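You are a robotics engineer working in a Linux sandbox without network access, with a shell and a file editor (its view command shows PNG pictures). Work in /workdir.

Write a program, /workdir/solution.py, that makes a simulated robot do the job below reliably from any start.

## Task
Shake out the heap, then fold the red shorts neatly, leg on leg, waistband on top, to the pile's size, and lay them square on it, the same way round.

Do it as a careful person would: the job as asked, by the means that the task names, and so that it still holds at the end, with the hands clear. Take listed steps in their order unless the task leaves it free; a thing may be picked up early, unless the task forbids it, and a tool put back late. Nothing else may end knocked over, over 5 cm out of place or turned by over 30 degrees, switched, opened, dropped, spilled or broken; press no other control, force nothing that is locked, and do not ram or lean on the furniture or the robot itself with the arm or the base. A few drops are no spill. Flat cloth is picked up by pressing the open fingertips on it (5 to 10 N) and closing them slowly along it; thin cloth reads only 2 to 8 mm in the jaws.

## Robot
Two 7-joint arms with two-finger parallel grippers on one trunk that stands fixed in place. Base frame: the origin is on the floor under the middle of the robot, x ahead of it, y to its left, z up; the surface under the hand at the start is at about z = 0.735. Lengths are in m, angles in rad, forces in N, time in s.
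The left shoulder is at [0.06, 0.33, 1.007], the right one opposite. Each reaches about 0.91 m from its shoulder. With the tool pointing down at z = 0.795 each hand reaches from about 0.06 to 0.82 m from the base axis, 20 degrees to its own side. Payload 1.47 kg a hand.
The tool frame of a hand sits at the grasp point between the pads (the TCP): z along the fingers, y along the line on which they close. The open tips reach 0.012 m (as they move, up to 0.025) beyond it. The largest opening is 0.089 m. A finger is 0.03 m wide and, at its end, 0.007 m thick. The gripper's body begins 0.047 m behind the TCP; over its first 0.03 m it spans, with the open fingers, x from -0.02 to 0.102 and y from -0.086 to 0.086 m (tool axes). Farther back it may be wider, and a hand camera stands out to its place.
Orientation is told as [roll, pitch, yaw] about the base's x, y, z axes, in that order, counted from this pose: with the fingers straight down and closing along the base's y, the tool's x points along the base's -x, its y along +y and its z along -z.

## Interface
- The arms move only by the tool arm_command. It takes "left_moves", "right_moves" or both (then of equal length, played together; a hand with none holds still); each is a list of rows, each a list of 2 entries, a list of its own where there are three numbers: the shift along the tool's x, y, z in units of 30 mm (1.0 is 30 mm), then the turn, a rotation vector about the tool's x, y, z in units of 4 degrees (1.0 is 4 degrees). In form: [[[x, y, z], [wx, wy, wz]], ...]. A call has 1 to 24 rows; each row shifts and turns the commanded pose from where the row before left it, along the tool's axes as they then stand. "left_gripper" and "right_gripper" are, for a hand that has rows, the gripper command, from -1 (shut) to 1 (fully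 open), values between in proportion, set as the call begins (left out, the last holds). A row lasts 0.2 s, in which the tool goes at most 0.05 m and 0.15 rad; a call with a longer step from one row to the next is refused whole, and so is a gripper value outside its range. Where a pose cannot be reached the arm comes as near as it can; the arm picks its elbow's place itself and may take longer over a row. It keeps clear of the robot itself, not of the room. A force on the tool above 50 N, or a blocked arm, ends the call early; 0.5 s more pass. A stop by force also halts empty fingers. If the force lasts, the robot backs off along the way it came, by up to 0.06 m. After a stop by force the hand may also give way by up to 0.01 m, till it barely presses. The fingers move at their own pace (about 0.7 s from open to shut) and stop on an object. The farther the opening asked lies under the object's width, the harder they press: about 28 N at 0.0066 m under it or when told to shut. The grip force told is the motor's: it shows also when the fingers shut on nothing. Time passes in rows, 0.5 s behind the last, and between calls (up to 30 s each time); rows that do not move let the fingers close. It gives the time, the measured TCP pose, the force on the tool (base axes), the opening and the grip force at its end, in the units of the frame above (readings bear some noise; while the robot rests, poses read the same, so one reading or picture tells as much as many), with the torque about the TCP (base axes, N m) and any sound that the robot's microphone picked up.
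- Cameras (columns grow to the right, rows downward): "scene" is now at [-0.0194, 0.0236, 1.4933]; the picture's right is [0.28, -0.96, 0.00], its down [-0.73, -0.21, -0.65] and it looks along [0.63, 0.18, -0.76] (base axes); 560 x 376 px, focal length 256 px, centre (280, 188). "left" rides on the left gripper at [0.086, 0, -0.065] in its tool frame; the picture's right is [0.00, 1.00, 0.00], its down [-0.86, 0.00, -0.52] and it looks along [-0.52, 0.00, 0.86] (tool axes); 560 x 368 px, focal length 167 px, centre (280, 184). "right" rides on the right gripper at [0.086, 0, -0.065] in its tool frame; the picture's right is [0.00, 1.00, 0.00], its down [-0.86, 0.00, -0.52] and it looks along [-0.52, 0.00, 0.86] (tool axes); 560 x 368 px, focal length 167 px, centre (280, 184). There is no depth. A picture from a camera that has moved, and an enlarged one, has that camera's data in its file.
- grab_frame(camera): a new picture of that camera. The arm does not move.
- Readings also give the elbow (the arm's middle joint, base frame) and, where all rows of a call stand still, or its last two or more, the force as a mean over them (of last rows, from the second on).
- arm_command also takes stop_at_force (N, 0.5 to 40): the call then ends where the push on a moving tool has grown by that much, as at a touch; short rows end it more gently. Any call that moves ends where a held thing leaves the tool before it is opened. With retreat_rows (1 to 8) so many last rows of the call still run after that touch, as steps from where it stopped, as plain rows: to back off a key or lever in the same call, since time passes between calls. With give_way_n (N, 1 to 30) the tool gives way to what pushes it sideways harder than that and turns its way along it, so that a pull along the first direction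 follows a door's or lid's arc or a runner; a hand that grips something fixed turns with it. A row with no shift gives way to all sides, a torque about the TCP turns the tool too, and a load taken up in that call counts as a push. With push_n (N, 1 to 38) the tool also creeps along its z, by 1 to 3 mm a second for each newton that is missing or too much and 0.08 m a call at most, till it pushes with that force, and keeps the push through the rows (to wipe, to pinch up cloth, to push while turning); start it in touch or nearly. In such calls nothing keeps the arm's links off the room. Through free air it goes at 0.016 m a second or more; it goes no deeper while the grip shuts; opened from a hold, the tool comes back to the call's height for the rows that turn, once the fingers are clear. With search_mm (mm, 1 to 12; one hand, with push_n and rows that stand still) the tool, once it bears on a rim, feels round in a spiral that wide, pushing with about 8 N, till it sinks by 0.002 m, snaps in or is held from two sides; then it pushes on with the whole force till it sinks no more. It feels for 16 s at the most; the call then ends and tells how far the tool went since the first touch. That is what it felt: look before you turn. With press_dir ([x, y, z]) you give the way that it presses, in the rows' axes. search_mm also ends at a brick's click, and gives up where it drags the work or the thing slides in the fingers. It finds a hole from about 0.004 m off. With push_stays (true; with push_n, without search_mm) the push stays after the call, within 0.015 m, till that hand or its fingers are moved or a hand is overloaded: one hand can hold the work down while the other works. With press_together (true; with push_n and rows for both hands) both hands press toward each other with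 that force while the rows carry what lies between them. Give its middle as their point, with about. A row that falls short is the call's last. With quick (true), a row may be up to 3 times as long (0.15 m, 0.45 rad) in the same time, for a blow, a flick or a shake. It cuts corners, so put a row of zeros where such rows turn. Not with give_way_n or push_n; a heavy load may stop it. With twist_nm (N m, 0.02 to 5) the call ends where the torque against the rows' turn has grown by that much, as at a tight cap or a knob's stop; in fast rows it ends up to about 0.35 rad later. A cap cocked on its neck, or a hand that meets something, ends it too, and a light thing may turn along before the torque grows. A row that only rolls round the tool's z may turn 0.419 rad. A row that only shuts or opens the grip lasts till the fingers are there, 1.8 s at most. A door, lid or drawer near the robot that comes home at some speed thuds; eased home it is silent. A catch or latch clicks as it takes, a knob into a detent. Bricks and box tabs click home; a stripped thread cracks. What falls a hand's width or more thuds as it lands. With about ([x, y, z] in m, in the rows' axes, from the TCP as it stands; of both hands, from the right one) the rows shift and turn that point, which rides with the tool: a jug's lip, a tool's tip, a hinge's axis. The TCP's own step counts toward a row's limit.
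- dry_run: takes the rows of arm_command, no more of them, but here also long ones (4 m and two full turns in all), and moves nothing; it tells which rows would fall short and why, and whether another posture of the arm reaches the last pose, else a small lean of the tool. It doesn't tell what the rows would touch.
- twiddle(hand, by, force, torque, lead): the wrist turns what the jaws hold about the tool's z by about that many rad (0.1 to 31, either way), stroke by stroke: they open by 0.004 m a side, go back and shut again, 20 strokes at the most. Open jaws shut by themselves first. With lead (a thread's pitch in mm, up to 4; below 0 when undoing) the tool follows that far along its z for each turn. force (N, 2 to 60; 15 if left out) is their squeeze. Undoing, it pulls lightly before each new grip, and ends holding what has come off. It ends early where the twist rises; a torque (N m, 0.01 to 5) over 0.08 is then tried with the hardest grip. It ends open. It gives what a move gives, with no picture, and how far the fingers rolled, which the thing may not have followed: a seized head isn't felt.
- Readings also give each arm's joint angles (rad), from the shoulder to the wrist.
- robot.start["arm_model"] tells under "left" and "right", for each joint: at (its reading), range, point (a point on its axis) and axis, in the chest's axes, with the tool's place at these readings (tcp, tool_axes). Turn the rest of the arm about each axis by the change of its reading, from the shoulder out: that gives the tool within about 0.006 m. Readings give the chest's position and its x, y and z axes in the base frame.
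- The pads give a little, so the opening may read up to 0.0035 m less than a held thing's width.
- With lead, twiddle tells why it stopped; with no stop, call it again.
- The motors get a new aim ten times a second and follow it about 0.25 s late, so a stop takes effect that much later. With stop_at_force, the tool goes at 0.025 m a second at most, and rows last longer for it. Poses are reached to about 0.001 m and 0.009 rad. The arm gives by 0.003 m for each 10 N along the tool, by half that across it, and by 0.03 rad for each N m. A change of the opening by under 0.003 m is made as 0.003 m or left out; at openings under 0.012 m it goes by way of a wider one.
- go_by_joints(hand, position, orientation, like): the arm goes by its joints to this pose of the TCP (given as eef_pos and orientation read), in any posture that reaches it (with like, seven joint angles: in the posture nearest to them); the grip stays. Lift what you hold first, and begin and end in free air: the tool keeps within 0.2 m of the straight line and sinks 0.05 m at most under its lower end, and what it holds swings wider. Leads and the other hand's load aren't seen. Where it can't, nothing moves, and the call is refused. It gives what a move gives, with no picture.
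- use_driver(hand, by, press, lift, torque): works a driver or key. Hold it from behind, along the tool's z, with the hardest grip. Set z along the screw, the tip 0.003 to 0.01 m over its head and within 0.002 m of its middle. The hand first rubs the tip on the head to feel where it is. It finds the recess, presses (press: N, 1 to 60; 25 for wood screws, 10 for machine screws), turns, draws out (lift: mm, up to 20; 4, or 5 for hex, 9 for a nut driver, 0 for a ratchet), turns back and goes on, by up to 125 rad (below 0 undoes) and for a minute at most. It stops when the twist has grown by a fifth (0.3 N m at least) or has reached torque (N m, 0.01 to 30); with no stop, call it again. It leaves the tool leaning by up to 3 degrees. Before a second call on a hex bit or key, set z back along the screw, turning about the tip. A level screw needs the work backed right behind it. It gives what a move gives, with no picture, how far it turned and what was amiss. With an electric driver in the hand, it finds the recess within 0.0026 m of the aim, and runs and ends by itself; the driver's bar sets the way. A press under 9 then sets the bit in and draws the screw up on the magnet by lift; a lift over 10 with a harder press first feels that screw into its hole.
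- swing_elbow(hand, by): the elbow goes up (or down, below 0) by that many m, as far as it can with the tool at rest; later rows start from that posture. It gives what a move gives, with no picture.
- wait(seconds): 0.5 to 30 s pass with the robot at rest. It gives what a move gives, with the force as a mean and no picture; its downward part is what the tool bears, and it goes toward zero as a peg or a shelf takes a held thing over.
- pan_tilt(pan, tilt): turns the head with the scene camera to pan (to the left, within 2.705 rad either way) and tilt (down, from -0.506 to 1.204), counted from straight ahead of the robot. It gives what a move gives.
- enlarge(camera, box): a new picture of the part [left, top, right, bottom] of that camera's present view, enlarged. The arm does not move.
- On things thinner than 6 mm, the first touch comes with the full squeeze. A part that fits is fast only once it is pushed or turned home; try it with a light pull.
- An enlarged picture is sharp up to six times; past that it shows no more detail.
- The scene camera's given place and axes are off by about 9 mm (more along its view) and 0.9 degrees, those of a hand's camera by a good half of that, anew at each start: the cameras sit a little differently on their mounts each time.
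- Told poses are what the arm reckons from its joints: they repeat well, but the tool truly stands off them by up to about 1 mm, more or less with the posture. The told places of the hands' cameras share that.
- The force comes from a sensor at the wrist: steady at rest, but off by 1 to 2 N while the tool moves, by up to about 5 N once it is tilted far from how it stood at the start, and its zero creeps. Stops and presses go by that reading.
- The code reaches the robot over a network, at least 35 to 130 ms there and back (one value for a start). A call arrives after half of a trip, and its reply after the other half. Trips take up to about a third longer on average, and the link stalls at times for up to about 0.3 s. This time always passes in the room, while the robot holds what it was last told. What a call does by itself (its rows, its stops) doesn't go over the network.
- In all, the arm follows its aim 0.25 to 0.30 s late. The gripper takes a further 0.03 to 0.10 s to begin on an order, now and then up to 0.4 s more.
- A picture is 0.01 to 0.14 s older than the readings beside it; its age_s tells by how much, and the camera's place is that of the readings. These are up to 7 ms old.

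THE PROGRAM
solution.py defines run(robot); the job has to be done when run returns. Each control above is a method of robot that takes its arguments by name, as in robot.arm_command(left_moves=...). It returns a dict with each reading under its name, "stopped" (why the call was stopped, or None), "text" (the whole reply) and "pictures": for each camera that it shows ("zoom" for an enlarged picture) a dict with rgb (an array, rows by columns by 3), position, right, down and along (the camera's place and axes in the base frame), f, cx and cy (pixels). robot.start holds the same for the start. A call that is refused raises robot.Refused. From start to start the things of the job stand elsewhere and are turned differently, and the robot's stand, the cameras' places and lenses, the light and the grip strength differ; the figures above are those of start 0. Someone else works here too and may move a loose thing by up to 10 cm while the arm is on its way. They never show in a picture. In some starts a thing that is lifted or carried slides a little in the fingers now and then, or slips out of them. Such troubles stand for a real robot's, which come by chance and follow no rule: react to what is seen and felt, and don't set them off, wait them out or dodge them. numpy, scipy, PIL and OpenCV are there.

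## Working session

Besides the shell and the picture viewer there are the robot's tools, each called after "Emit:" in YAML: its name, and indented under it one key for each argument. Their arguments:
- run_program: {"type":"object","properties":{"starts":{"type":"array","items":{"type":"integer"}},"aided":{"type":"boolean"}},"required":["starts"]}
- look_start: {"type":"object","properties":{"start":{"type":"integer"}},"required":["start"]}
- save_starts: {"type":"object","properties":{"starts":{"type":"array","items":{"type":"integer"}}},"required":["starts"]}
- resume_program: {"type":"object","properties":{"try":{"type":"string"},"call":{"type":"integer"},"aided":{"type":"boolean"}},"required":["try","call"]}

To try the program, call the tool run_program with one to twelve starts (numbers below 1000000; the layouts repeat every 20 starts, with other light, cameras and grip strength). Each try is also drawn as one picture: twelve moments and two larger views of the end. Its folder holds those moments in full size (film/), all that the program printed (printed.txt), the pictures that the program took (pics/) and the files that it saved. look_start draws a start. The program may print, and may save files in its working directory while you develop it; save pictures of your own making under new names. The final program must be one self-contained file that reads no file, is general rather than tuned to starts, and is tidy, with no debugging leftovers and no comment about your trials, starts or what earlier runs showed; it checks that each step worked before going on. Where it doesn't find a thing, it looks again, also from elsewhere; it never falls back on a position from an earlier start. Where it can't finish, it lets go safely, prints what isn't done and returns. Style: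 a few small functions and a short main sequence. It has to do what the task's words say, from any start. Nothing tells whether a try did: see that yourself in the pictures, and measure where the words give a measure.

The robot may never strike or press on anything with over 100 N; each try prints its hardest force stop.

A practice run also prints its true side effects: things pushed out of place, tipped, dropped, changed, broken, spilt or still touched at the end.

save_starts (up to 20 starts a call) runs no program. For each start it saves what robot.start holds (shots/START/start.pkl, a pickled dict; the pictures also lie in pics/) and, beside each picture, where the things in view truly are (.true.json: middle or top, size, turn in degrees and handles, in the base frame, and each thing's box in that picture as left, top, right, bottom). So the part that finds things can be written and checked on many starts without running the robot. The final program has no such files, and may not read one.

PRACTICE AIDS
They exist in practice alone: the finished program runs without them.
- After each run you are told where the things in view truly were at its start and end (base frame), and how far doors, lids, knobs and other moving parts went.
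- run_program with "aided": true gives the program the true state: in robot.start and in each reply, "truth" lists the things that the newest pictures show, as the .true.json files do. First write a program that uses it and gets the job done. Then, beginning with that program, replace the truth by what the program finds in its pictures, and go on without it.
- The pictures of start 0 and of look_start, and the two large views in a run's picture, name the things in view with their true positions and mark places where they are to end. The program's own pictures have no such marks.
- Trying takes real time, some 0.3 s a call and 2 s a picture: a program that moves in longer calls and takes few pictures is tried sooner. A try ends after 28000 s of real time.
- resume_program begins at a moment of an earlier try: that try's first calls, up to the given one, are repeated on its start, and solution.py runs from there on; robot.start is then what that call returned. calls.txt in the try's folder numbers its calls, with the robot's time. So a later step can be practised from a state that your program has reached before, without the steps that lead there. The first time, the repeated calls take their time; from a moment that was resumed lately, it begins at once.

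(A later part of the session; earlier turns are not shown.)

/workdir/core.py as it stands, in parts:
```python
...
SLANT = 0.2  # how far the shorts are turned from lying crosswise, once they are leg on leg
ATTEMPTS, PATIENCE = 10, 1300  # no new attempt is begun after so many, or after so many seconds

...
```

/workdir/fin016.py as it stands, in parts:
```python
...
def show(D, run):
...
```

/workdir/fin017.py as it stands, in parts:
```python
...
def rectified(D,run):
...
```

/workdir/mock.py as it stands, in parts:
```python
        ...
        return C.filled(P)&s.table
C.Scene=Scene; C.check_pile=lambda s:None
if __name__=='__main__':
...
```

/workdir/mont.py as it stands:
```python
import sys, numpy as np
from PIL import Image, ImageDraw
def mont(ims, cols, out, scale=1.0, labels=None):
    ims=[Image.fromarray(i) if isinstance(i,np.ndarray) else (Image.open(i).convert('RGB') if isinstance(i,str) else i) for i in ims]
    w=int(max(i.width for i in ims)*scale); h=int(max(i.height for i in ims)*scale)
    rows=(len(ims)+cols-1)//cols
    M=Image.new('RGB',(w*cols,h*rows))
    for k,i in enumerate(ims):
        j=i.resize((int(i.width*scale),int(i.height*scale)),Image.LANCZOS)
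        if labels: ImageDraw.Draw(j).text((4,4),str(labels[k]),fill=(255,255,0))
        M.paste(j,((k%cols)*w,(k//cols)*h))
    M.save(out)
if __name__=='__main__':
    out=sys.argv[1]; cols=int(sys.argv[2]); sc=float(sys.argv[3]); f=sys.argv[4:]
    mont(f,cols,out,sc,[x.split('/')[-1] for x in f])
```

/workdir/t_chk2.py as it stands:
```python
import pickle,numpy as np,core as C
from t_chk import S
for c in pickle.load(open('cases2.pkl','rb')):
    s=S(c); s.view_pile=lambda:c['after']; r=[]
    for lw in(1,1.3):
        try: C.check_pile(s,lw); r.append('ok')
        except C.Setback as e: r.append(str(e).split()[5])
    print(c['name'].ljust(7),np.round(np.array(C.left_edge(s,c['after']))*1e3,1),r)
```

```bash
cd /workdir && sed -n 320,485p core.py
```

```text
    tips = place + axes.apply(list(itertools.product((-0.015, 0.015), (-0.007, 0.007), (0.012, 0.022))))
    return lambda error: (finger_end(project(corrected(picture, error), tips), direction, 0.018 * scale) - seen) / scale


class Scene:
    """What the head camera tells about the table, the pile and the shorts."""

    def __init__(self, robot, arms, pan, tilt):
        self.robot, self.error = robot, np.zeros(6)
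        self.pile_corner, self.pile_angle, self.bare_pile, self.shorts_on_pile = None, None, None, False
        robot.pan_tilt(pan=pan, tilt=tilt)
        self.camera = robot.grab_frame(camera="scene")["pictures"]["scene"]
        self.calibrate(arms)
        arms.park()
        self.survey()

    def zoom(self, low, high):
        box = np.clip([*low, *high], 0, self.camera["rgb"].shape[1::-1] * 2).astype(int).tolist()
        return corrected(self.robot.enlarge(camera="scene", box=box)["pictures"]["zoom"], self.error)

    def calibrate(self, arms):
        """Find how the camera sits on its mount by showing it the fingertips."""
        misfits = []
        for left, right in (([0.45, 0.42, 0.91], [0.42, -0.02, 0.93]), ([0.62, 0.2, 0.93], [0.6, -0.2, 0.91]),
                            ([0.42, 0.1, 0.93], [0.42, -0.42, 0.91])):
            arms.move({"left": [*left, -1.1, 0.4, -0.8], "right": [*right, 1.1, 0.4, 0.8]}, grip=SHUT)
            for hand in HANDS:
                place, axes = arms.place(hand), arms.axes(hand)
                at = project(self.camera, place + axes.apply([0, 0, 0.01]))
                misfits.append(fingertip_misfit(self.zoom(at - [47, 31], at + [47, 31]), place, axes))
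        self.error = least_squares(
            lambda error: np.concatenate([error[:3] / 0.006, error[3:] / 0.01] + [f(error) / 0.0015 for f in misfits]),
            np.zeros(6), loss="soft_l1").x

    def survey(self):
        """Find the table, the pile as the red thing farthest to the right on it, and where the room beside it ends."""
        top = from_above(corrected(self.robot.grab_frame(camera="scene")["pictures"]["scene"], self.error), TABLE)
        free = table_top(top)
        outline = cv2.convexHull(points(free).astype(np.float32))[:, 0]
        self.table, (self.near, self.right), self.left = filled(outline), outline.min(0), outline[:, 1].max()
        things = patches(red(top) & self.table, 0.01)
        require(sum(map(area, things)) > 0.09, "the heap and the pile are not both in view")
        pile = min(things, key=lambda thing: points(thing)[:, 1].mean())
        self.pile = pile & (MAP_Y < points(pile)[:, 1].min() + 0.39)
        self.pile_left = points(self.pile)[:, 1].max()
        self.measure_pile()
        taken = (free == 0) & (abs(MAP_X - self.near - 0.44) < 0.08) & (MAP_Y > self.pile_left + 0.35)
        self.obstacle = MAP_Y[taken].min(initial=self.left)

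    @property
    def lane(self):
        """The middle of the free room to the left of the pile."""
        return (self.pile_left + self.obstacle) / 2

    def view(self, low, high):
        pixels = project(self.camera, [[x, y, TABLE] for x in (low[0], high[0]) for y in (low[1], high[1])])
        return self.zoom(pixels.min(0), pixels.max(0))

    def view_pile(self):
        return self.view(points(self.pile).min(0) - 0.11, points(self.pile).max(0) + 0.11)

    def measure_pile(self):
        """Note the pile's near left corner and the direction to its waistband, if it is seen whole and by itself."""
        picture = self.view_pile()
        outline = red(from_above(picture, TABLE + 0.005))
        for part in patches(outline & red(from_above(picture, PILE_TOP)), 0.05):
            footprint = points(part)
            _, sides, turn = cv2.minAreaRect(footprint.astype(np.float32))
            if (part & self.pile).any() and 0.24 < min(sides) < 0.285 and 0.285 < max(sides) < 0.325:
                self.pile, self.pile_left = outline & cv2.dilate(part, disc(0.045)), footprint[:, 1].max()
                self.pile_angle, self.bare_pile = np.radians((turn + 45) % 90 - 45 + 2.3), picture
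                ahead, left = heading(self.pile_angle), heading(self.pile_angle + np.pi / 2)
                self.pile_corner = (footprint @ ahead).min() * ahead + (footprint @ left).max() * left

    def on_pile(self, ahead, right):
        """The places that far ahead and to the right of the pile's near left corner."""
        require(self.pile_corner is not None, "the pile cannot be made out")
        axes = [heading(self.pile_angle), heading(self.pile_angle - np.pi / 2)]
        return self.pile_corner + np.stack([ahead, right], -1) @ axes

    def cloth(self, heights, least):
        """The masks of what is red when taken to lie at each of these heights: left of the pile, or else anywhere."""
        for right in (self.pile_left - 0.1, self.right):
            picture = self.view([self.near - 0.02, right], [self.near + 0.62, self.left])
            mask = self.table & ~cv2.dilate(self.pile, disc(0.01))
            for height in heights:
                mask &= red(from_above(picture, TABLE + height))
            found = patches(mask, least)
            if found:
                return found
        return []

    def shorts(self, heights=(0.005,)):
        found = self.cloth(heights, 0.005)
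        require(found, "the shorts are not in view")
        return found[0]


# The job.

def grasp_heap(arms, scene):
    """Take the shorts in the left hand, from the table or from the pile."""
    heaps = [] if scene.shorts_on_pile else scene.cloth((0.005, 0.04), 0.015)
    if not heaps:
        scene.shorts_on_pile = False
        arms.pinch({"left": (scene.on_pile(0.08, 0.08), scene.pile_angle - 0.6, 0.6)}, floor=PILE_TOP + 0.012)
        return
    depth = cv2.distanceTransform(heaps[0], cv2.DIST_L2, 5)
    spot = points(depth > 0.9 * depth.max())
    spot = spot[np.argmin(np.linalg.norm(spot - spot.mean(0), axis=1))]
    pose = pinch_pose("left", TABLE + 0.075, spot, bearing(spot - SHOULDER["left"][:2]), 0.5)
    arms.move({"left": pose + [0, 0, 0.13, 0, 0, 0]}, {"left": pose}, grip=0.4)
    arms.stay(["left"], grip=SHUT)
    if arms.now["left_opening"] > 0.001:
        arms.holding.add("left")
    else:
        arms.pinch({"left": (spot, pose[3], 0.5)})


def drag_out(arms, scene):
    """Let the shorts hang from the left hand, shake them and draw them out along the table; gives their mask."""
    x, end = max(scene.near + 0.19, 0.42), min(scene.left - 0.05, scene.pile_left + 0.72)
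    arms.move({"left": arms.raised("left", 0.15)}, {"left": [x, end - 0.64, 1.4, 0, 0.5, -0.6]})
    arms.shake([0, 0, -0.07])
    arms.move({"left": [x, end - 0.61, 1.36, 0, 0.4, -0.6]}, {"left": [x, end, TABLE + 0.05, 0, 0, -0.3]})
    scene.measure_pile()
    return scene.shorts()


def pair(middle, z, width, yaws, across=np.pi / 2, lean=0.0, inward=0.0):
    """Both hands a width apart, the left one in the direction across.

    The fingers point ahead by lean and toward each other by inward."""
    poses = {}
    for hand, toward in zip(HANDS, np.broadcast_to(inward, 2)):
        out = SIDE[hand] * heading(across)
        tilt = lean * heading(across - np.pi / 2) - toward * out
        poses[hand] = eased(hand, np.array([*(middle + width / 2 * out), z, yaws[hand], *tilt]))
    return poses


def shake_taut(arms, force):
    """Draw the held edge taut and shake the shorts; gives the hands' distance."""
    arms.move({hand: arms.pose(hand) + [0, 0.16 * SIDE[hand], 0, 0, 0, 0] for hand in HANDS}, stop_at_force=force)
    require(arms.now["stopped"], "the cloth does not come taut")
    width = arms.width()
    arms.shake([0, 0, -0.07])
    return width


def spread(arms, scene):
    """Shake the shorts between both hands and lay them out toward the robot, unless they hang by a side seam."""
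    yaws, by_waist, slack = arms.yaws(), arms.width() < 0.4, max(arms.width() - 0.015, 0.16)
    arms.move({hand: arms.raised(hand, 0.1) for hand in HANDS},
              pair([scene.near + 0.29, scene.lane], TABLE + 0.53, slack, yaws, lean=0.9, inward=0.5))
    width = shake_taut(arms, 5 if by_waist else 4)
    if 0.42 < width < 0.545:
        return False
    y, z = max(scene.pile_left + 0.21, min(scene.lane - 0.02, 0.21)), TABLE + 0.04
    if width > 0.42:
        width, y, z = max(0.55, width - 0.12), scene.lane, TABLE + 0.055
    far = [min(scene.near + 0.52, 0.79), min(y, scene.lane - 0.02)]
    arms.move(pair(far, TABLE + 0.48, width, yaws, lean=1.0, inward=0.5),
              pair([max(scene.near + 0.05, 0.275), y], z, width, yaws, inward=0.5))
    return True
```

```bash
cd /workdir && awk 'length>120{print FILENAME": "FNR}' core.py; sed -i 's/C.check_pile=lambda s:None/C.check_pile=lambda s,leeway:None/' mock.py && (time python3 mock.py 0 4 6 9 2>&1 | tail -20); nproc; cat dev.py; cat un.py; cat fin016.py | tail -30
```

```text
0 done 237
4 done 243
6 done 237
9 done 234
2


# ---- development wrapper ----
import os as _os, re as _re, inspect as _inspect, pickle as _pickle, time as _time, traceback as _tb
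_LOG = open('log.txt', 'w'); _T0 = _time.time(); _S = dict(n=0, k=0, truth=None, t=0)
def _log(*a):
    print(*a, file=_LOG, flush=True)
class _Over(Exception): pass
class _Proxy:
    def __init__(s, robot): s._r = robot; s.start = robot.start; s.Refused = robot.Refused; _S['truth'] = robot.start.get('truth'); _S['now'] = robot.start
    def __getattr__(s, name):
        f = getattr(s._r, name)
        def call(**kw):
            tag = '/'.join(x.function for x in _inspect.stack(0)[1:7][::-1] if x.function not in ('run', '_run', 'send', '<module>', 'zoom', 'view', 'wrapped', '_shorts', '_pile') )[-48:]
            if _S['t'] > SIM_LIMIT: raise _Over()
            r = f(**kw); _S['n'] += 1
            if r.get('truth'): _S['truth'] = r['truth']
            if 'left_eef_pos' in r:
                _S['t'] = r['t'] - s.start['t']; _S['now'] = r
                a = Arms(s); a.now = r
                _log(f"#{_S['n']} [{tag}] t={r['t']} w={_time.time()-_T0:.0f}", *[f"{h[0]}:{np.round(a.pose(h),3).tolist()} F={r[h+'_wrist_force']} op={r[h+'_opening']}" for h in HANDS], (r.get('stopped') or '')[:150])
                _log('        q', np.round(r['left_joint angles'], 1).tolist(), np.round(r['right_joint angles'], 1).tolist())
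            else: _log(f"#{_S['n']} [{tag}] {name}")
            if name == 'enlarge': _S['zoom'] = r['pictures']['zoom']
            return r
        return call
def _keep(self, name, mask=None):
    _S['k'] += 1
    t = _S['truth'] or []
    for x in t:
        if 'football' in x['name']: _log('     truth', {k: v for k, v in x.items() if k in ('own_corners', 'neck', 'lies_open', 'top_z')})
    _log('     pile', [(x['centre'], x['yaw']) for x in t if 'folded' in x['name']])
    _pickle.dump(dict(cam=corrected(_S['zoom'], self.error), truth=t, mask=None if mask is None else np.packbits(mask), n=_S['n'],
                      now={k: v for k, v in _S['now'].items() if k not in ('pictures', 'truth', 'text')},
                      scene={k: (np.packbits(v) if k in ('table', 'pile') else v) for k, v in vars(self).items() if k not in ('robot', 'camera')}),
                 open(f"look{_S['k']:02d}_{name}.pkl", 'wb'))
_shorts0, _pile0 = Scene.shorts, Scene.measure_pile
def _shorts(self, *a, **k):
    m = None
    try:
        m = _shorts0(self, *a, **k); return m
    finally: _keep(self, _inspect.stack(0)[1].function, m)
def _pile(self, *a, **k):
    try: return _pile0(self, *a, **k)
    finally: _keep(self, 'pile')
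Scene.shorts, Scene.measure_pile = _shorts, _pile
_scene0 = Scene.__init__
def _scene(self, *a): _S['scene'] = self; _scene0(self, *a)
Scene.__init__ = _scene
def _snap(name):
    sc = _S.get('scene')
    if sc is None or not hasattr(sc, 'pile_left'): return
    if 'shake' in name or 'stay' in name: sc.zoom(np.array([60, 0]), np.array([500, 340]))
    else: sc.view([sc.near - 0.02, sc.pile_left - (0.45 if any(x.function == 'fold_onto_pile' for x in _inspect.stack(0)) else 0.1)], [sc.near + 0.62, sc.left])
    _keep(sc, name)
def _after(cls, fn, callers):
    f0 = getattr(cls, fn)
    def wrapped(self, *a, **k):
        who = _inspect.stack(0)[1].function
        if who == 'shake_taut': who = _inspect.stack(0)[2].function
        try: return f0(self, *a, **k)
        finally:
            if who in callers and _S['t'] <= SIM_LIMIT: _snap(f'x_{who}_{fn}')
    setattr(cls, fn, wrapped)
_after(Arms, 'pinch', ('pinch_inner_hems', 'pinch_in_line'))
_after(Arms, 'let_go', ('release',))
_after(Arms, 'shake', ('fold_leg_on_leg', 'fold_onto_pile'))
_after(Arms, 'stay', ('fold_onto_pile',))
_init0 = Setback.__init__
def _init(self, *a): _log('!!! SETBACK', *a); _init0(self, *a)
Setback.__init__ = _init
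_check0 = check_pile
def check_pile(scene):
    try: _check0(scene); _log('CHECK OK')
    finally: _keep(scene, 'pile')
    if _S.get('force'):
        global SIM_LIMIT
        _S['force'] = 0; SIM_LIMIT = _S['t'] + 38; raise Setback('forced')
_run = run
def run(robot):
    _variant(int(_re.search(r'start(\d+)', _os.getcwd()).group(1)))
    try: _run(_Proxy(robot)); print('returned at', _S['t'])
    except _Over: print('time limit')
    except Exception: _log(_tb.format_exc()); print(_tb.format_exc()[-400:])
"""rebuild calibrated cameras of unaided runs from their pictures"""
import glob, json, re, numpy as np, cv2
from PIL import Image
from scipy.optimize import least_squares
from scipy.spatial.transform import Rotation
import core as C
def load(f):
    d=json.load(open(f[:-4]+'.json'))
    d={k:(np.array(v) if isinstance(v,list) else v) for k,v in d.items()}
    d['rgb']=np.array(Image.open(f).convert('RGB')); return d
def zooms(r): return sorted(glob.glob(r+'/pics/*_zoom.png'))
def calib(r):
    Z=zooms(r); mis=[]; i=0
    for left,right in (([0.45,0.42,0.91],[0.42,-0.02,0.93]),([0.62,0.2,0.93],[0.6,-0.2,0.91]),([0.42,0.1,0.93],[0.42,-0.42,0.91])):
        for hand,p in (('left',[*left,-1.1,0.4,-0.8]),('right',[*right,1.1,0.4,0.8])):
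            p=C.within_reach(hand,np.array(p)); mis.append(C.fingertip_misfit(load(Z[i]),p[:3],C.attitude(p))); i+=1
    return least_squares(lambda e: np.concatenate([e[:3]/0.006,e[3:]/0.01]+[f(e)/0.0015 for f in mis]),np.zeros(6),loss='soft_l1').x
def frame(cam,o,a,z,res=0.0009):
    U,V=C.heading(a),C.heading(a-np.pi/2)
    v,u=np.meshgrid(np.arange(-0.05,0.37,res),np.arange(0.33,-0.05,-res))
    P=np.dstack([o[0]+u*U[0]+v*V[0],o[1]+u*U[1]+v*V[1],np.full_like(u,z)])
    px=C.project(cam,P).astype(np.float32)-0.5
    im=cv2.remap(cam['rgb'],px,None,cv2.INTER_CUBIC); im=np.clip((im.astype(float)-15)*1.5,0,255).astype(np.uint8)
    pix=lambda u,v:(int((v+0.05)/res),int((0.33-u)/res))
    cv2.rectangle(im,pix(0,0),pix(0.278,0.317),(255,255,0),1)
    for m,c in ((0.025,(0,255,255)),(-0.015,(0,255,0))):
        for uu in np.arange(m,0.278-m,0.01):
            for vv in (m,0.317-m): cv2.circle(im,pix(uu,vv),0,c,-1)
        for vv in np.arange(m,0.317-m,0.01):
            for uu in (m,0.278-m): cv2.circle(im,pix(uu,vv),0,c,-1)
    return im,pix
def pile(c,yaw):
    a=np.radians(yaw+90); return np.array(c)-0.139*C.heading(a)-0.1585*C.heading(a-np.pi/2),a
from mont import mont
D={
44:([0.609,-0.428],-99,[0.599,-0.42],[[0.617,-0.561,0.77],[0.641,-0.585,0.781],[0.747,-0.475,0.771],[0.712,-0.449,0.808],[0.742,-0.294,0.777]]),
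50:([0.664,-0.326],-97,[0.653,-0.326],[[0.712,-0.496,0.769],[0.694,-0.452,0.768],[0.773,-0.389,0.795],[0.791,-0.375,0.773],[0.805,-0.208,0.782]]),
51:([0.62,-0.32],-111,[0.608,-0.308],[[0.582,-0.447,0.769],[0.618,-0.5,0.759],[0.722,-0.404,0.769],[0.725,-0.382,0.796],[0.78,-0.225,0.771]]),
42:([0.451,-0.158],-86,[0.435,-0.153],[[0.543,-0.292,0.77],[0.498,-0.312,0.772],[0.556,-0.169,0.808],[0.554,-0.197,0.771],[0.577,-0.054,0.768]]),
47:([0.463,-0.397],-99,[0.45,-0.385],[[0.499,-0.557,0.784],[0.469,-0.541,0.768],[0.566,-0.439,0.792],[0.588,-0.441,0.771],[0.611,-0.288,0.788]]),
52:([0.592,-0.368],-70,[0.578,-0.36],[[0.677,-0.484,0.77],[0.713,-0.473,0.772],[0.733,-0.336,0.776],[0.712,-0.333,0.798],[0.647,-0.181,0.783]]),
53:([0.552,-0.335],-70,[0.543,-0.334],[[0.628,-0.449,0.769],[0.673,-0.451,0.761],[0.69,-0.316,0.772],[0.645,-0.309,0.802],[0.598,-0.154,0.772]]),
46:([0.581,-0.174],-74,[0.57,-0.169],[[0.605,-0.296,0.769],[0.71,-0.269,0.743],[0.705,-0.201,0.784],[0.702,-0.124,0.783],[0.653,-0.025,0.769]]),
55:([0.621,-0.307],-99,[0.61,-0.292],[[0.648,-0.449,0.769],[0.652,-0.469,0.771],[0.75,-0.353,0.764],[0.718,-0.366,0.794],[0.756,-0.182,0.792]]),
43:([0.543,-0.326],-110,[0.53,-0.314],[[0.52,-0.483,0.769],[0.553,-0.492,0.767],[0.656,-0.399,0.783],[0.636,-0.376,0.8],[0.695,-0.221,0.782]]),
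41:([0.579,-0.278],-83,[0.563,-0.268],[[0.621,-0.416,0.773],[0.671,-0.416,0.769],[0.715,-0.281,0.771],[0.688,-0.265,0.797],[0.667,-0.099,0.785]]),
48:([0.591,-0.164],-86,[0.578,-0.151],[[0.637,-0.307,0.777],[0.661,-0.295,0.777],[0.732,-0.186,0.783],[0.701,-0.18,0.806],[0.698,0.0,0.779]]),
}
def show(D, run):
    ims=[];lab=[]
    for k,(c,yaw,mid,P) in D.items():
        a=np.radians(yaw+90); U,V=C.heading(a),C.heading(a-np.pi/2)
        o=np.array(c)-0.139*U-0.1585*V
        P=np.array(P); Q=P[:,:2]-o
        m=np.array(mid)-c
        print(k,'mid du %4.0f dv %4.0f'%(m@U*1e3,m@V*1e3),' | '.join('%4.0f %4.0f %3.0f'%(q@U*1e3,q@V*1e3,(z-0.767)*1e3) for q,z in zip(Q,P[:,2])))
        f=sorted(glob.glob(f'runs/{run}_start{k}/pics/*_zoom.png'))[-1]
        ims.append(Image.open(f).convert('RGB')); lab.append(k)
    return ims,lab
if __name__=='__main__':
    ims,lab=show(D,'016')
    print(ims[0].size)
    mont(ims[:6],3,'view/a.png',1.0,lab[:6]); mont(ims[6:],3,'view/b.png',1.0,lab[6:])
real	0m29.584s
user	0m29.048s
sys	0m0.499s
```

```bash
cd /workdir && for d in runs/017_start*; do n=$(ls $d/pics | wc -l); echo $d $(stat -c %y $d/calls.txt | cut -c12-19) first=$(stat -c %y $d/pics/$(ls $d/pics | head -1) | cut -c12-19) last=$(stat -c %y $d/pics/$(ls $d/pics | tail -1) | cut -c12-19) $(tail -1 $d/calls.txt | cut -c1-60); done; ls runs/017_start60; stat -c %y core_017.py
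```

```text
runs/017_start60 00:00:00 first=00:00:00 last=00:00:00 194 460.1 s enlarge
runs/017_start62 00:00:00 first=00:00:00 last=00:00:00 222 517.2 s enlarge
runs/017_start64 00:00:00 first=00:00:00 last=00:00:00 119 269.9 s enlarge
runs/017_start65 00:00:00 first=00:00:00 last=00:00:00 143 325.6 s enlarge
runs/017_start66 00:00:00 first=00:00:00 last=00:00:00 364 841.4 s enlarge
runs/017_start69 00:00:00 first=00:00:00 last=00:00:00 144 326.6 s enlarge
runs/017_start70 00:00:00 first=00:00:00 last=00:00:00 131 307.2 s enlarge
runs/017_start74 00:00:00 first=00:00:00 last=00:00:00 153 355.0 s enlarge
runs/017_start76 00:00:00 first=00:00:00 last=00:00:00 219 511.4 s enlarge
runs/017_start77 00:00:00 first=00:00:00 last=00:00:00 152 346.4 s enlarge
runs/017_start78 00:00:00 first=00:00:00 last=00:00:00 250 581.1 s enlarge
runs/017_start79 00:00:00 first=00:00:00 last=00:00:00 143 320.1 s enlarge
calls.txt
film
film.png
pics
printed.txt
solution.py
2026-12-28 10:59:11.732409930 +0000
```

```bash
cd /workdir && sed -i 's/^ATTEMPTS, PATIENCE = 10, 1300/ATTEMPTS, PATIENCE = 12, 1600/' core.py && grep -n "PATIENCE" core.py && cp core.py core_018.py && cp core.py solution.py && python3 -m py_compile solution.py && python3 t_chk2.py 2>&1 | tail -55
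```

```text
19:ATTEMPTS, PATIENCE = 12, 1600  # no new attempt is begun after so many, or after so many seconds
761:            check_pile(scene, leeway=1.0 if arms.now["t"] < PATIENCE - 500 else 1.3)
765:        if arms.now["t"] > PATIENCE:
44:179  [7.8 2.9] ['ok', 'ok']
50:234  [18.   3.9] ['ok', 'ok']
51:147  [10.   1.7] ['ok', 'ok']
42:159  [26.   2.2] ['square', 'smooth']
42:265  [20.   2.9] ['ok', 'ok']
47:316  [6. 5.] ['ok', 'ok']
52:153  [8.  4.4] ['ok', 'ok']
53:150  [-16.   21.5] ['square', 'square']
53:348  [12.   2.3] ['ok', 'ok']
46:178  [12.  4.] ['smooth', 'smooth']
46:287  [12.   4.8] ['ok', 'ok']
55:137  [11.8  6.3] ['ok', 'ok']
43:148  [12.   1.6] ['ok', 'ok']
41:180  [-6.   4.1] ['ok', 'ok']
48:206  [10.   4.2] ['ok', 'ok']
60:234  [22.   7.9] ['square', 'ok']
65:177  [10.   6.1] ['ok', 'ok']
69:177  [18.   2.6] ['ok', 'ok']
74:187  [16.   3.7] ['ok', 'ok']
76:154  [-0.2  7.9] ['square', 'square']
76:262  [6.  9.3] ['ok', 'ok']
77:189  [12.   3.3] ['ok', 'ok']
78:293  [28.  12.6] ['square', 'square']
79:176  [8.  2.4] ['ok', 'ok']
62:263  [-0.   7.4] ['ok', 'ok']
66:174  [6.  3.7] ['smooth', 'smooth']
66:282  [44.   4.6] ['square', 'square']
66:414  [32.   3.6] ['square', 'square']
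64:149  [-4.  16.3] ['smooth', 'smooth']
70:165  [14.  3.] ['ok', 'ok']
4/0     [30.   4.7] ['square', 'square']
4/1     [10.   3.4] ['ok', 'ok']
4/12    [20.  8.] ['ok', 'ok']
4/13    [26.   1.1] ['square', 'ok']
4/15    [-0.  11.8] ['square', 'square']
4/18    [6.  2.1] ['ok', 'ok']
4/4     [-4.  14.6] ['square', 'square']
4/5     [14.  5.] ['ok', 'ok']
4/8     [2.  5.3] ['ok', 'ok']
5/22    [12.   2.6] ['ok', 'ok']
5/23    [2.  4.3] ['ok', 'ok']
5/24    [-4.  17.5] ['square', 'square']
5/27    [8. 1.] ['ok', 'ok']
5/29    [-4.   5.2] ['ok', 'ok']
5/30    [10.   7.4] ['ok', 'ok']
5/31    [8.  2.3] ['ok', 'ok']
5/34    [4. 2.] ['ok', 'ok']
5/35    [10.   4.1] ['ok', 'ok']
5/36    [6.  4.7] ['ok', 'ok']
5/37    [-4.   7.5] ['ok', 'ok']
```

Emit:
run_program:
  starts: [80,81,82,83,84,85,86,87,88,89,90,91]
  aided: false

```text
start 80: the program ran to its end; ended at 290 s after 129 calls; force stops 0; side effects: none; picture: runs/018_start80/film.png
truly, at the start (base frame, m): red football shorts middle [0.581, 0.169, 0.768], its own corners (two of the hem, then the upper outer ends) [[0.53, 0.179, 0.736], [0.535, 0.061, 0.736], [0.644, 0.047, 0.739], [0.671, 0.197, 0.738]], the middle of its top edge [0.6, 0.092, 0.736], 18% lying open
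truly, at the end (base frame, m): red football shorts middle [0.655, -0.256, 0.778], its own corners (two of the hem, then the upper outer ends) [[0.709, -0.399, 0.772], [0.769, -0.396, 0.762], [0.809, -0.269, 0.776], [0.79, -0.243, 0.796]], the middle of its top edge [0.749, -0.088, 0.767], 31% lying open

start 81: the program ran to its end; ended at 498 s after 219 calls; force stops 0; side effects: none; picture: runs/018_start81/film.png
truly, at the start (base frame, m): red football shorts middle [0.529, 0.051, 0.768], its own corners (two of the hem, then the upper outer ends) [[0.58, 0.042, 0.736], [0.575, 0.159, 0.736], [0.466, 0.173, 0.739], [0.439, 0.024, 0.738]], the middle of its top edge [0.51, 0.128, 0.736], 18% lying open; folded red shorts middle [0.579, -0.278, 0.759], turned -83.0 degrees; folded red shorts middle [0.572, -0.276, 0.743], turned -86.0 degrees
truly, at the end (base frame, m): red football shorts middle [0.561, -0.276, 0.779], its own corners (two of the hem, then the upper outer ends) [[0.629, -0.436, 0.78], [0.663, -0.414, 0.761], [0.713, -0.293, 0.766], [0.69, -0.302, 0.798]], the middle of its top edge [0.672, -0.122, 0.794], 31% lying open
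truly, parts that move: light switch rocker turns from -7 (shut) to 7 (open) degrees: 7 at the start, 7 to 7 on the way, 7 at the end
Setback: the shorts do not lie square on the pile

start 82: the program ran to its end; ended at 524 s after 228 calls; force stops 0; side effects: none; picture: runs/018_start82/film.png
truly, at the start (base frame, m): red football shorts middle [0.481, 0.219, 0.768], its own corners (two of the hem, then the upper outer ends) [[0.43, 0.229, 0.736], [0.435, 0.111, 0.736], [0.544, 0.097, 0.739], [0.571, 0.246, 0.738]], the middle of its top edge [0.5, 0.142, 0.736], 18% lying open; folded red shorts middle [0.451, -0.159, 0.759], turned -86.0 degrees; folded red shorts middle [0.444, -0.158, 0.743], turned -88.0 degrees
truly, at the end (base frame, m): red football shorts middle [0.432, -0.157, 0.778], its own corners (two of the hem, then the upper outer ends) [[0.481, -0.296, 0.777], [0.527, -0.282, 0.769], [0.576, -0.199, 0.773], [0.562, -0.176, 0.8]], the middle of its top edge [0.548, -0.008, 0.773], 31% lying open; towel middle [0.747, 0.617, 0.753], its own corners [[0.785, 0.656, 0.736], [0.828, 0.548, 0.736], [0.768, 0.504, 0.736], [0.674, 0.678, 0.736]], 30% lying open
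truly, parts that move: light switch rocker turns from -7 (shut) to 7 (open) degrees: 7 at the start, 7 to 7 on the way, 7 at the end
Setback: the halves do not lie evenly at full length

start 83: the program ran to its end; ended at 537 s after 235 calls; force stops 0; side effects: none; picture: runs/018_start83/film.png
truly, at the start (base frame, m): red football shorts middle [0.529, 0.051, 0.768], its own corners (two of the hem, then the upper outer ends) [[0.58, 0.042, 0.736], [0.575, 0.159, 0.736], [0.466, 0.173, 0.739], [0.439, 0.024, 0.738]], the middle of its top edge [0.51, 0.128, 0.736], 18% lying open; folded red shorts middle [0.543, -0.326, 0.759], turned -110.0 degrees; folded red shorts middle [0.548, -0.313, 0.743], turned -113.0 degrees
truly, at the end (base frame, m): red football shorts middle [0.536, -0.304, 0.778], its own corners (two of the hem, then the upper outer ends) [[0.555, -0.463, 0.769], [0.52, -0.452, 0.771], [0.648, -0.371, 0.808], [0.649, -0.398, 0.789]], the middle of its top edge [0.715, -0.23, 0.77], 31% lying open; folded red shorts middle [0.543, -0.326, 0.759], turned -110.0 degrees; folded red shorts middle [0.548, -0.313, 0.743], turned -113.0 degrees
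truly, parts that move: light switch rocker turns from -7 (shut) to 7 (open) degrees: 7 at the start, 7 to 7 on the way, 7 at the end
Setback: the shorts do not lie square on the pile

start 84: the program ran to its end; ended at 319 s after 139 calls; force stops 0; side effects: none; picture: runs/018_start84/film.png
truly, at the start (base frame, m): red football shorts middle [0.531, 0.019, 0.768], its own corners (two of the hem, then the upper outer ends) [[0.48, 0.029, 0.736], [0.485, -0.089, 0.736], [0.594, -0.103, 0.739], [0.621, 0.046, 0.738]], the middle of its top edge [0.55, -0.058, 0.736], 18% lying open
truly, at the end (base frame, m): red football shorts middle [0.588, -0.411, 0.781], its own corners (two of the hem, then the upper outer ends) [[0.646, -0.578, 0.781], [0.633, -0.576, 0.769], [0.71, -0.475, 0.818], [0.698, -0.457, 0.773]], the middle of its top edge [0.75, -0.299, 0.776], 28% lying open; folded red shorts middle [0.609, -0.428, 0.759], turned -99.0 degrees; folded red shorts middle [0.605, -0.419, 0.743], turned -102.0 degrees
truly, parts that move: light switch rocker turns from -7 (shut) to 7 (open) degrees: 7 at the start, 7 to 7 on the way, 7 at the end

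start 85: the program ran to its end; ended at 1224 s after 508 calls; force stops 0; side effects: none; picture: runs/018_start85/film.png
truly, at the start (base frame, m): red football shorts middle [0.581, 0.069, 0.768], its own corners (two of the hem, then the upper outer ends) [[0.53, 0.079, 0.736], [0.535, -0.039, 0.736], [0.644, -0.053, 0.739], [0.671, 0.097, 0.738]], the middle of its top edge [0.6, -0.008, 0.736], 18% lying open; folded red shorts middle [0.607, -0.381, 0.759], turned -93.0 degrees; folded red shorts middle [0.599, -0.379, 0.743], turned -95.0 degrees
truly, at the end (base frame, m): red football shorts middle [0.597, -0.379, 0.778], its own corners (two of the hem, then the upper outer ends) [[0.667, -0.538, 0.76], [0.631, -0.538, 0.765], [0.723, -0.415, 0.797], [0.73, -0.415, 0.771]], the middle of its top edge [0.742, -0.254, 0.772], 31% lying open; folded red shorts middle [0.607, -0.381, 0.759], turned -93.0 degrees; folded red shorts middle [0.599, -0.379, 0.743], turned -95.0 degrees
truly, parts that move: light switch rocker turns from -7 (shut) to 7 (open) degrees: 7 at the start, 7 to 7 on the way, 7 at the end
Setback: the cloth slipped from the fingers
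Setback: the shorts do not lie square on the pile
Setback: the cloth slipped from the fingers
Setback: the shorts do not lie square on the pile

start 86: the program ran to its end; ended at 422 s after 187 calls; force stops 0; side effects: none; picture: runs/018_start86/film.png
truly, at the start (base frame, m): red football shorts middle [0.581, 0.219, 0.768], its own corners (two of the hem, then the upper outer ends) [[0.53, 0.229, 0.736], [0.535, 0.111, 0.736], [0.644, 0.097, 0.739], [0.671, 0.247, 0.738]], the middle of its top edge [0.6, 0.142, 0.736], 18% lying open; folded red shorts middle [0.581, -0.174, 0.759], turned -74.0 degrees; folded red shorts middle [0.572, -0.167, 0.743], turned -76.0 degrees
truly, at the end (base frame, m): red football shorts middle [0.568, -0.172, 0.779], its own corners (two of the hem, then the upper outer ends) [[0.691, -0.291, 0.769], [0.673, -0.312, 0.768], [0.689, -0.161, 0.811], [0.718, -0.151, 0.775]], the middle of its top edge [0.665, -0.014, 0.784], 31% lying open
truly, parts that move: light switch rocker turns from -7 (shut) to 7 (open) degrees: 7 at the start, 7 to 7 on the way, 7 at the end
Setback: the cloth does not come taut

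start 87: the program ran to its end; ended at 239 s after 104 calls; force stops 0; side effects: none; picture: runs/018_start87/film.png
truly, at the start (base frame, m): red football shorts middle [0.431, 0.019, 0.768], its own corners (two of the hem, then the upper outer ends) [[0.38, 0.029, 0.736], [0.385, -0.089, 0.736], [0.494, -0.103, 0.739], [0.521, 0.046, 0.738]], the middle of its top edge [0.45, -0.058, 0.736], 18% lying open; folded red shorts middle [0.463, -0.397, 0.759], turned -99.0 degrees; folded red shorts middle [0.458, -0.388, 0.743], turned -101.0 degrees
truly, at the end (base frame, m): red football shorts middle [0.447, -0.386, 0.777], its own corners (two of the hem, then the upper outer ends) [[0.465, -0.544, 0.784], [0.492, -0.547, 0.774], [0.594, -0.451, 0.763], [0.573, -0.45, 0.798]], the middle of its top edge [0.607, -0.273, 0.792], 30% lying open; folded red shorts middle [0.463, -0.397, 0.759], turned -99.0 degrees; folded red shorts middle [0.458, -0.388, 0.743], turned -101.0 degrees
truly, parts that move: light switch rocker turns from -7 (shut) to 7 (open) degrees: 7 at the start, 7 to 7 on the way, 7 at the end

start 88: the program ran to its end; ended at 747 s after 322 calls; force stops 0; side effects: none; picture: runs/018_start88/film.png
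truly, at the start (base frame, m): red football shorts middle [0.529, 0.151, 0.768], its own corners (two of the hem, then the upper outer ends) [[0.58, 0.142, 0.736], [0.575, 0.259, 0.736], [0.466, 0.273, 0.739], [0.439, 0.124, 0.738]], the middle of its top edge [0.51, 0.228, 0.736], 18% lying open; folded red shorts middle [0.591, -0.163, 0.759], turned -86.0 degrees; folded red shorts middle [0.584, -0.163, 0.743], turned -89.0 degrees
truly, at the end (base frame, m): red football shorts middle [0.577, -0.147, 0.778], its own corners (two of the hem, then the upper outer ends) [[0.634, -0.289, 0.769], [0.651, -0.312, 0.773], [0.721, -0.185, 0.788], [0.701, -0.157, 0.798]], the middle of its top edge [0.705, -0.004, 0.775], 30% lying open
truly, parts that move: light switch rocker turns from -7 (shut) to 7 (open) degrees: 7 at the start, 7 to 7 on the way, 7 at the end
Setback: the shorts do not lie square on the pile
Setback: the halves do not lie evenly at full length

start 89: the program ran to its end; ended at 275 s after 120 calls; force stops 0; side effects: none; picture: runs/018_start89/film.png
truly, at the start (base frame, m): red football shorts middle [0.529, 0.151, 0.768], its own corners (two of the hem, then the upper outer ends) [[0.58, 0.141, 0.736], [0.575, 0.259, 0.736], [0.466, 0.273, 0.739], [0.439, 0.124, 0.738]], the middle of its top edge [0.51, 0.228, 0.736], 18% lying open; folded red shorts middle [0.498, -0.283, 0.759], turned -92.0 degrees; folded red shorts middle [0.489, -0.282, 0.743], turned -94.0 degrees
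truly, at the end (base frame, m): red football shorts middle [0.485, -0.274, 0.779], its own corners (two of the hem, then the upper outer ends) [[0.534, -0.419, 0.769], [0.557, -0.422, 0.774], [0.634, -0.325, 0.777], [0.588, -0.295, 0.804]], the middle of its top edge [0.618, -0.137, 0.774], 30% lying open
truly, parts that move: light switch rocker turns from -7 (shut) to 7 (open) degrees: 7 at the start, 7 to 7 on the way, 7 at the end

start 90: the program ran to its end; ended at 279 s after 121 calls; force stops 0; side effects: none; picture: runs/018_start90/film.png
truly, at the start (base frame, m): red football shorts middle [0.581, 0.019, 0.768], its own corners (two of the hem, then the upper outer ends) [[0.53, 0.029, 0.736], [0.535, -0.089, 0.736], [0.644, -0.103, 0.739], [0.671, 0.047, 0.738]], the middle of its top edge [0.6, -0.058, 0.736], 18% lying open; folded red shorts middle [0.664, -0.326, 0.759], turned -97.0 degrees; folded red shorts middle [0.657, -0.319, 0.743], turned -99.0 degrees
truly, at the end (base frame, m): red football shorts middle [0.651, -0.319, 0.778], its own corners (two of the hem, then the upper outer ends) [[0.715, -0.477, 0.761], [0.71, -0.479, 0.782], [0.796, -0.357, 0.769], [0.766, -0.384, 0.786]], the middle of its top edge [0.79, -0.199, 0.8], 31% lying open

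start 91: the program ran to its end; ended at 282 s after 122 calls; force stops 0; side effects: none; picture: runs/018_start91/film.png
truly, at the start (base frame, m): red football shorts middle [0.531, 0.119, 0.768], its own corners (two of the hem, then the upper outer ends) [[0.48, 0.129, 0.736], [0.485, 0.011, 0.736], [0.594, -0.003, 0.739], [0.621, 0.146, 0.738]], the middle of its top edge [0.55, 0.042, 0.736], 18% lying open; folded red shorts middle [0.62, -0.32, 0.759], turned -111.0 degrees; folded red shorts middle [0.626, -0.306, 0.743], turned -114.0 degrees
truly, at the end (base frame, m): red football shorts middle [0.609, -0.313, 0.779], its own corners (two of the hem, then the upper outer ends) [[0.587, -0.461, 0.769], [0.621, -0.491, 0.762], [0.723, -0.398, 0.768], [0.733, -0.371, 0.806]], the middle of its top edge [0.766, -0.215, 0.769], 31% lying open
truly, parts that move: light switch rocker turns from -7 (shut) to 7 (open) degrees: 7 at the start, 7 to 7 on the way, 7 at the end
```

```bash
cd /workdir && cat > fin018.py <<'E'
from un import *
from fin016 import show
from fin017 import rectified
from mont import mont
D={
80:([0.667,-0.266],-79,[0.655,-0.256],[[0.709,-0.399,0.772],[0.769,-0.396,0.762],[0.809,-0.269,0.776],[0.79,-0.243,0.796],[0.749,-0.088,0.767]]),
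81:([0.579,-0.278],-83,[0.561,-0.276],[[0.629,-0.436,0.78],[0.663,-0.414,0.761],[0.713,-0.293,0.766],[0.69,-0.302,0.798],[0.672,-0.122,0.794]]),
82:([0.451,-0.159],-86,[0.432,-0.157],[[0.481,-0.296,0.777],[0.527,-0.282,0.769],[0.576,-0.199,0.773],[0.562,-0.176,0.8],[0.548,-0.008,0.773]]),
83:([0.543,-0.326],-110,[0.536,-0.304],[[0.555,-0.463,0.769],[0.52,-0.452,0.771],[0.648,-0.371,0.808],[0.649,-0.398,0.789],[0.715,-0.23,0.77]]),
84:([0.609,-0.428],-99,[0.588,-0.411],[[0.646,-0.578,0.781],[0.633,-0.576,0.769],[0.71,-0.475,0.818],[0.698,-0.457,0.773],[0.75,-0.299,0.776]]),
85:([0.607,-0.381],-93,[0.597,-0.379],[[0.667,-0.538,0.76],[0.631,-0.538,0.765],[0.723,-0.415,0.797],[0.73,-0.415,0.771],[0.742,-0.254,0.772]]),
86:([0.581,-0.174],-74,[0.568,-0.172],[[0.691,-0.291,0.769],[0.673,-0.312,0.768],[0.689,-0.161,0.811],[0.718,-0.151,0.775],[0.665,-0.014,0.784]]),
87:([0.463,-0.397],-99,[0.447,-0.386],[[0.465,-0.544,0.784],[0.492,-0.547,0.774],[0.594,-0.451,0.763],[0.573,-0.45,0.798],[0.607,-0.273,0.792]]),
88:([0.591,-0.163],-86,[0.577,-0.147],[[0.634,-0.289,0.769],[0.651,-0.312,0.773],[0.721,-0.185,0.788],[0.701,-0.157,0.798],[0.705,-0.004,0.775]]),
89:([0.498,-0.283],-92,[0.485,-0.274],[[0.534,-0.419,0.769],[0.557,-0.422,0.774],[0.634,-0.325,0.777],[0.588,-0.295,0.804],[0.618,-0.137,0.774]]),
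90:([0.664,-0.326],-97,[0.651,-0.319],[[0.715,-0.477,0.761],[0.71,-0.479,0.782],[0.796,-0.357,0.769],[0.766,-0.384,0.786],[0.79,-0.199,0.8]]),
91:([0.62,-0.32],-111,[0.609,-0.313],[[0.587,-0.461,0.769],[0.621,-0.491,0.762],[0.723,-0.398,0.768],[0.733,-0.371,0.806],[0.766,-0.215,0.769]]),
}
if __name__=='__main__':
    ims,lab=show(D,'018'); mont(ims,4,'view/b.png',0.85,lab); rectified(D,'018')
E
python3 fin018.py
```

```text
80 mid du  -10 dv  -12  155  297   5 |  214  306  -5 |  278  189   9 |  264  159  29 |  253   -1   0
81 mid du  -18 dv   -4  169  321  13 |  206  304  -6 |  270  190  -1 |  246  196  31 |  250   15  27
82 mid du  -19 dv   -3  159  297  10 |  206  287   2 |  261  207   6 |  249  183  33 |  246   15   6
83 mid du  -14 dv  -18  197  283   2 |  160  285   4 |  253  165  41 |  263  190  22 |  268    9   3
84 mid du  -23 dv  -14  199  301  14 |  186  301   2 |  246  189  51 |  231  173   6 |  258    9   9
85 mid du  -10 dv   -1  207  312  -7 |  171  314  -2 |  257  186  30 |  264  186   4 |  267   25   5
86 mid du  -12 dv   -6  212  301   2 |  189  317   1 |  246  176  44 |  277  174   8 |  264   28  17
87 mid du  -18 dv   -8  164  303  17 |  191  302   7 |  277  191  -4 |  256  194  31 |  262   14  25
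88 mid du  -13 dv  -17  173  287   2 |  188  311   6 |  267  190  21 |  249  160  31 |  264    8   8
89 mid du  -13 dv   -9  180  293   2 |  203  295   7 |  276  196  10 |  229  167  37 |  254    8   7
90 mid du  -14 dv   -5  208  302  -6 |  203  305  15 |  274  173   2 |  247  204  19 |  249   17  33
91 mid du  -13 dv   -3  159  302   2 |  201  318  -5 |  263  194   1 |  263  166  39 |  238    8   2
```

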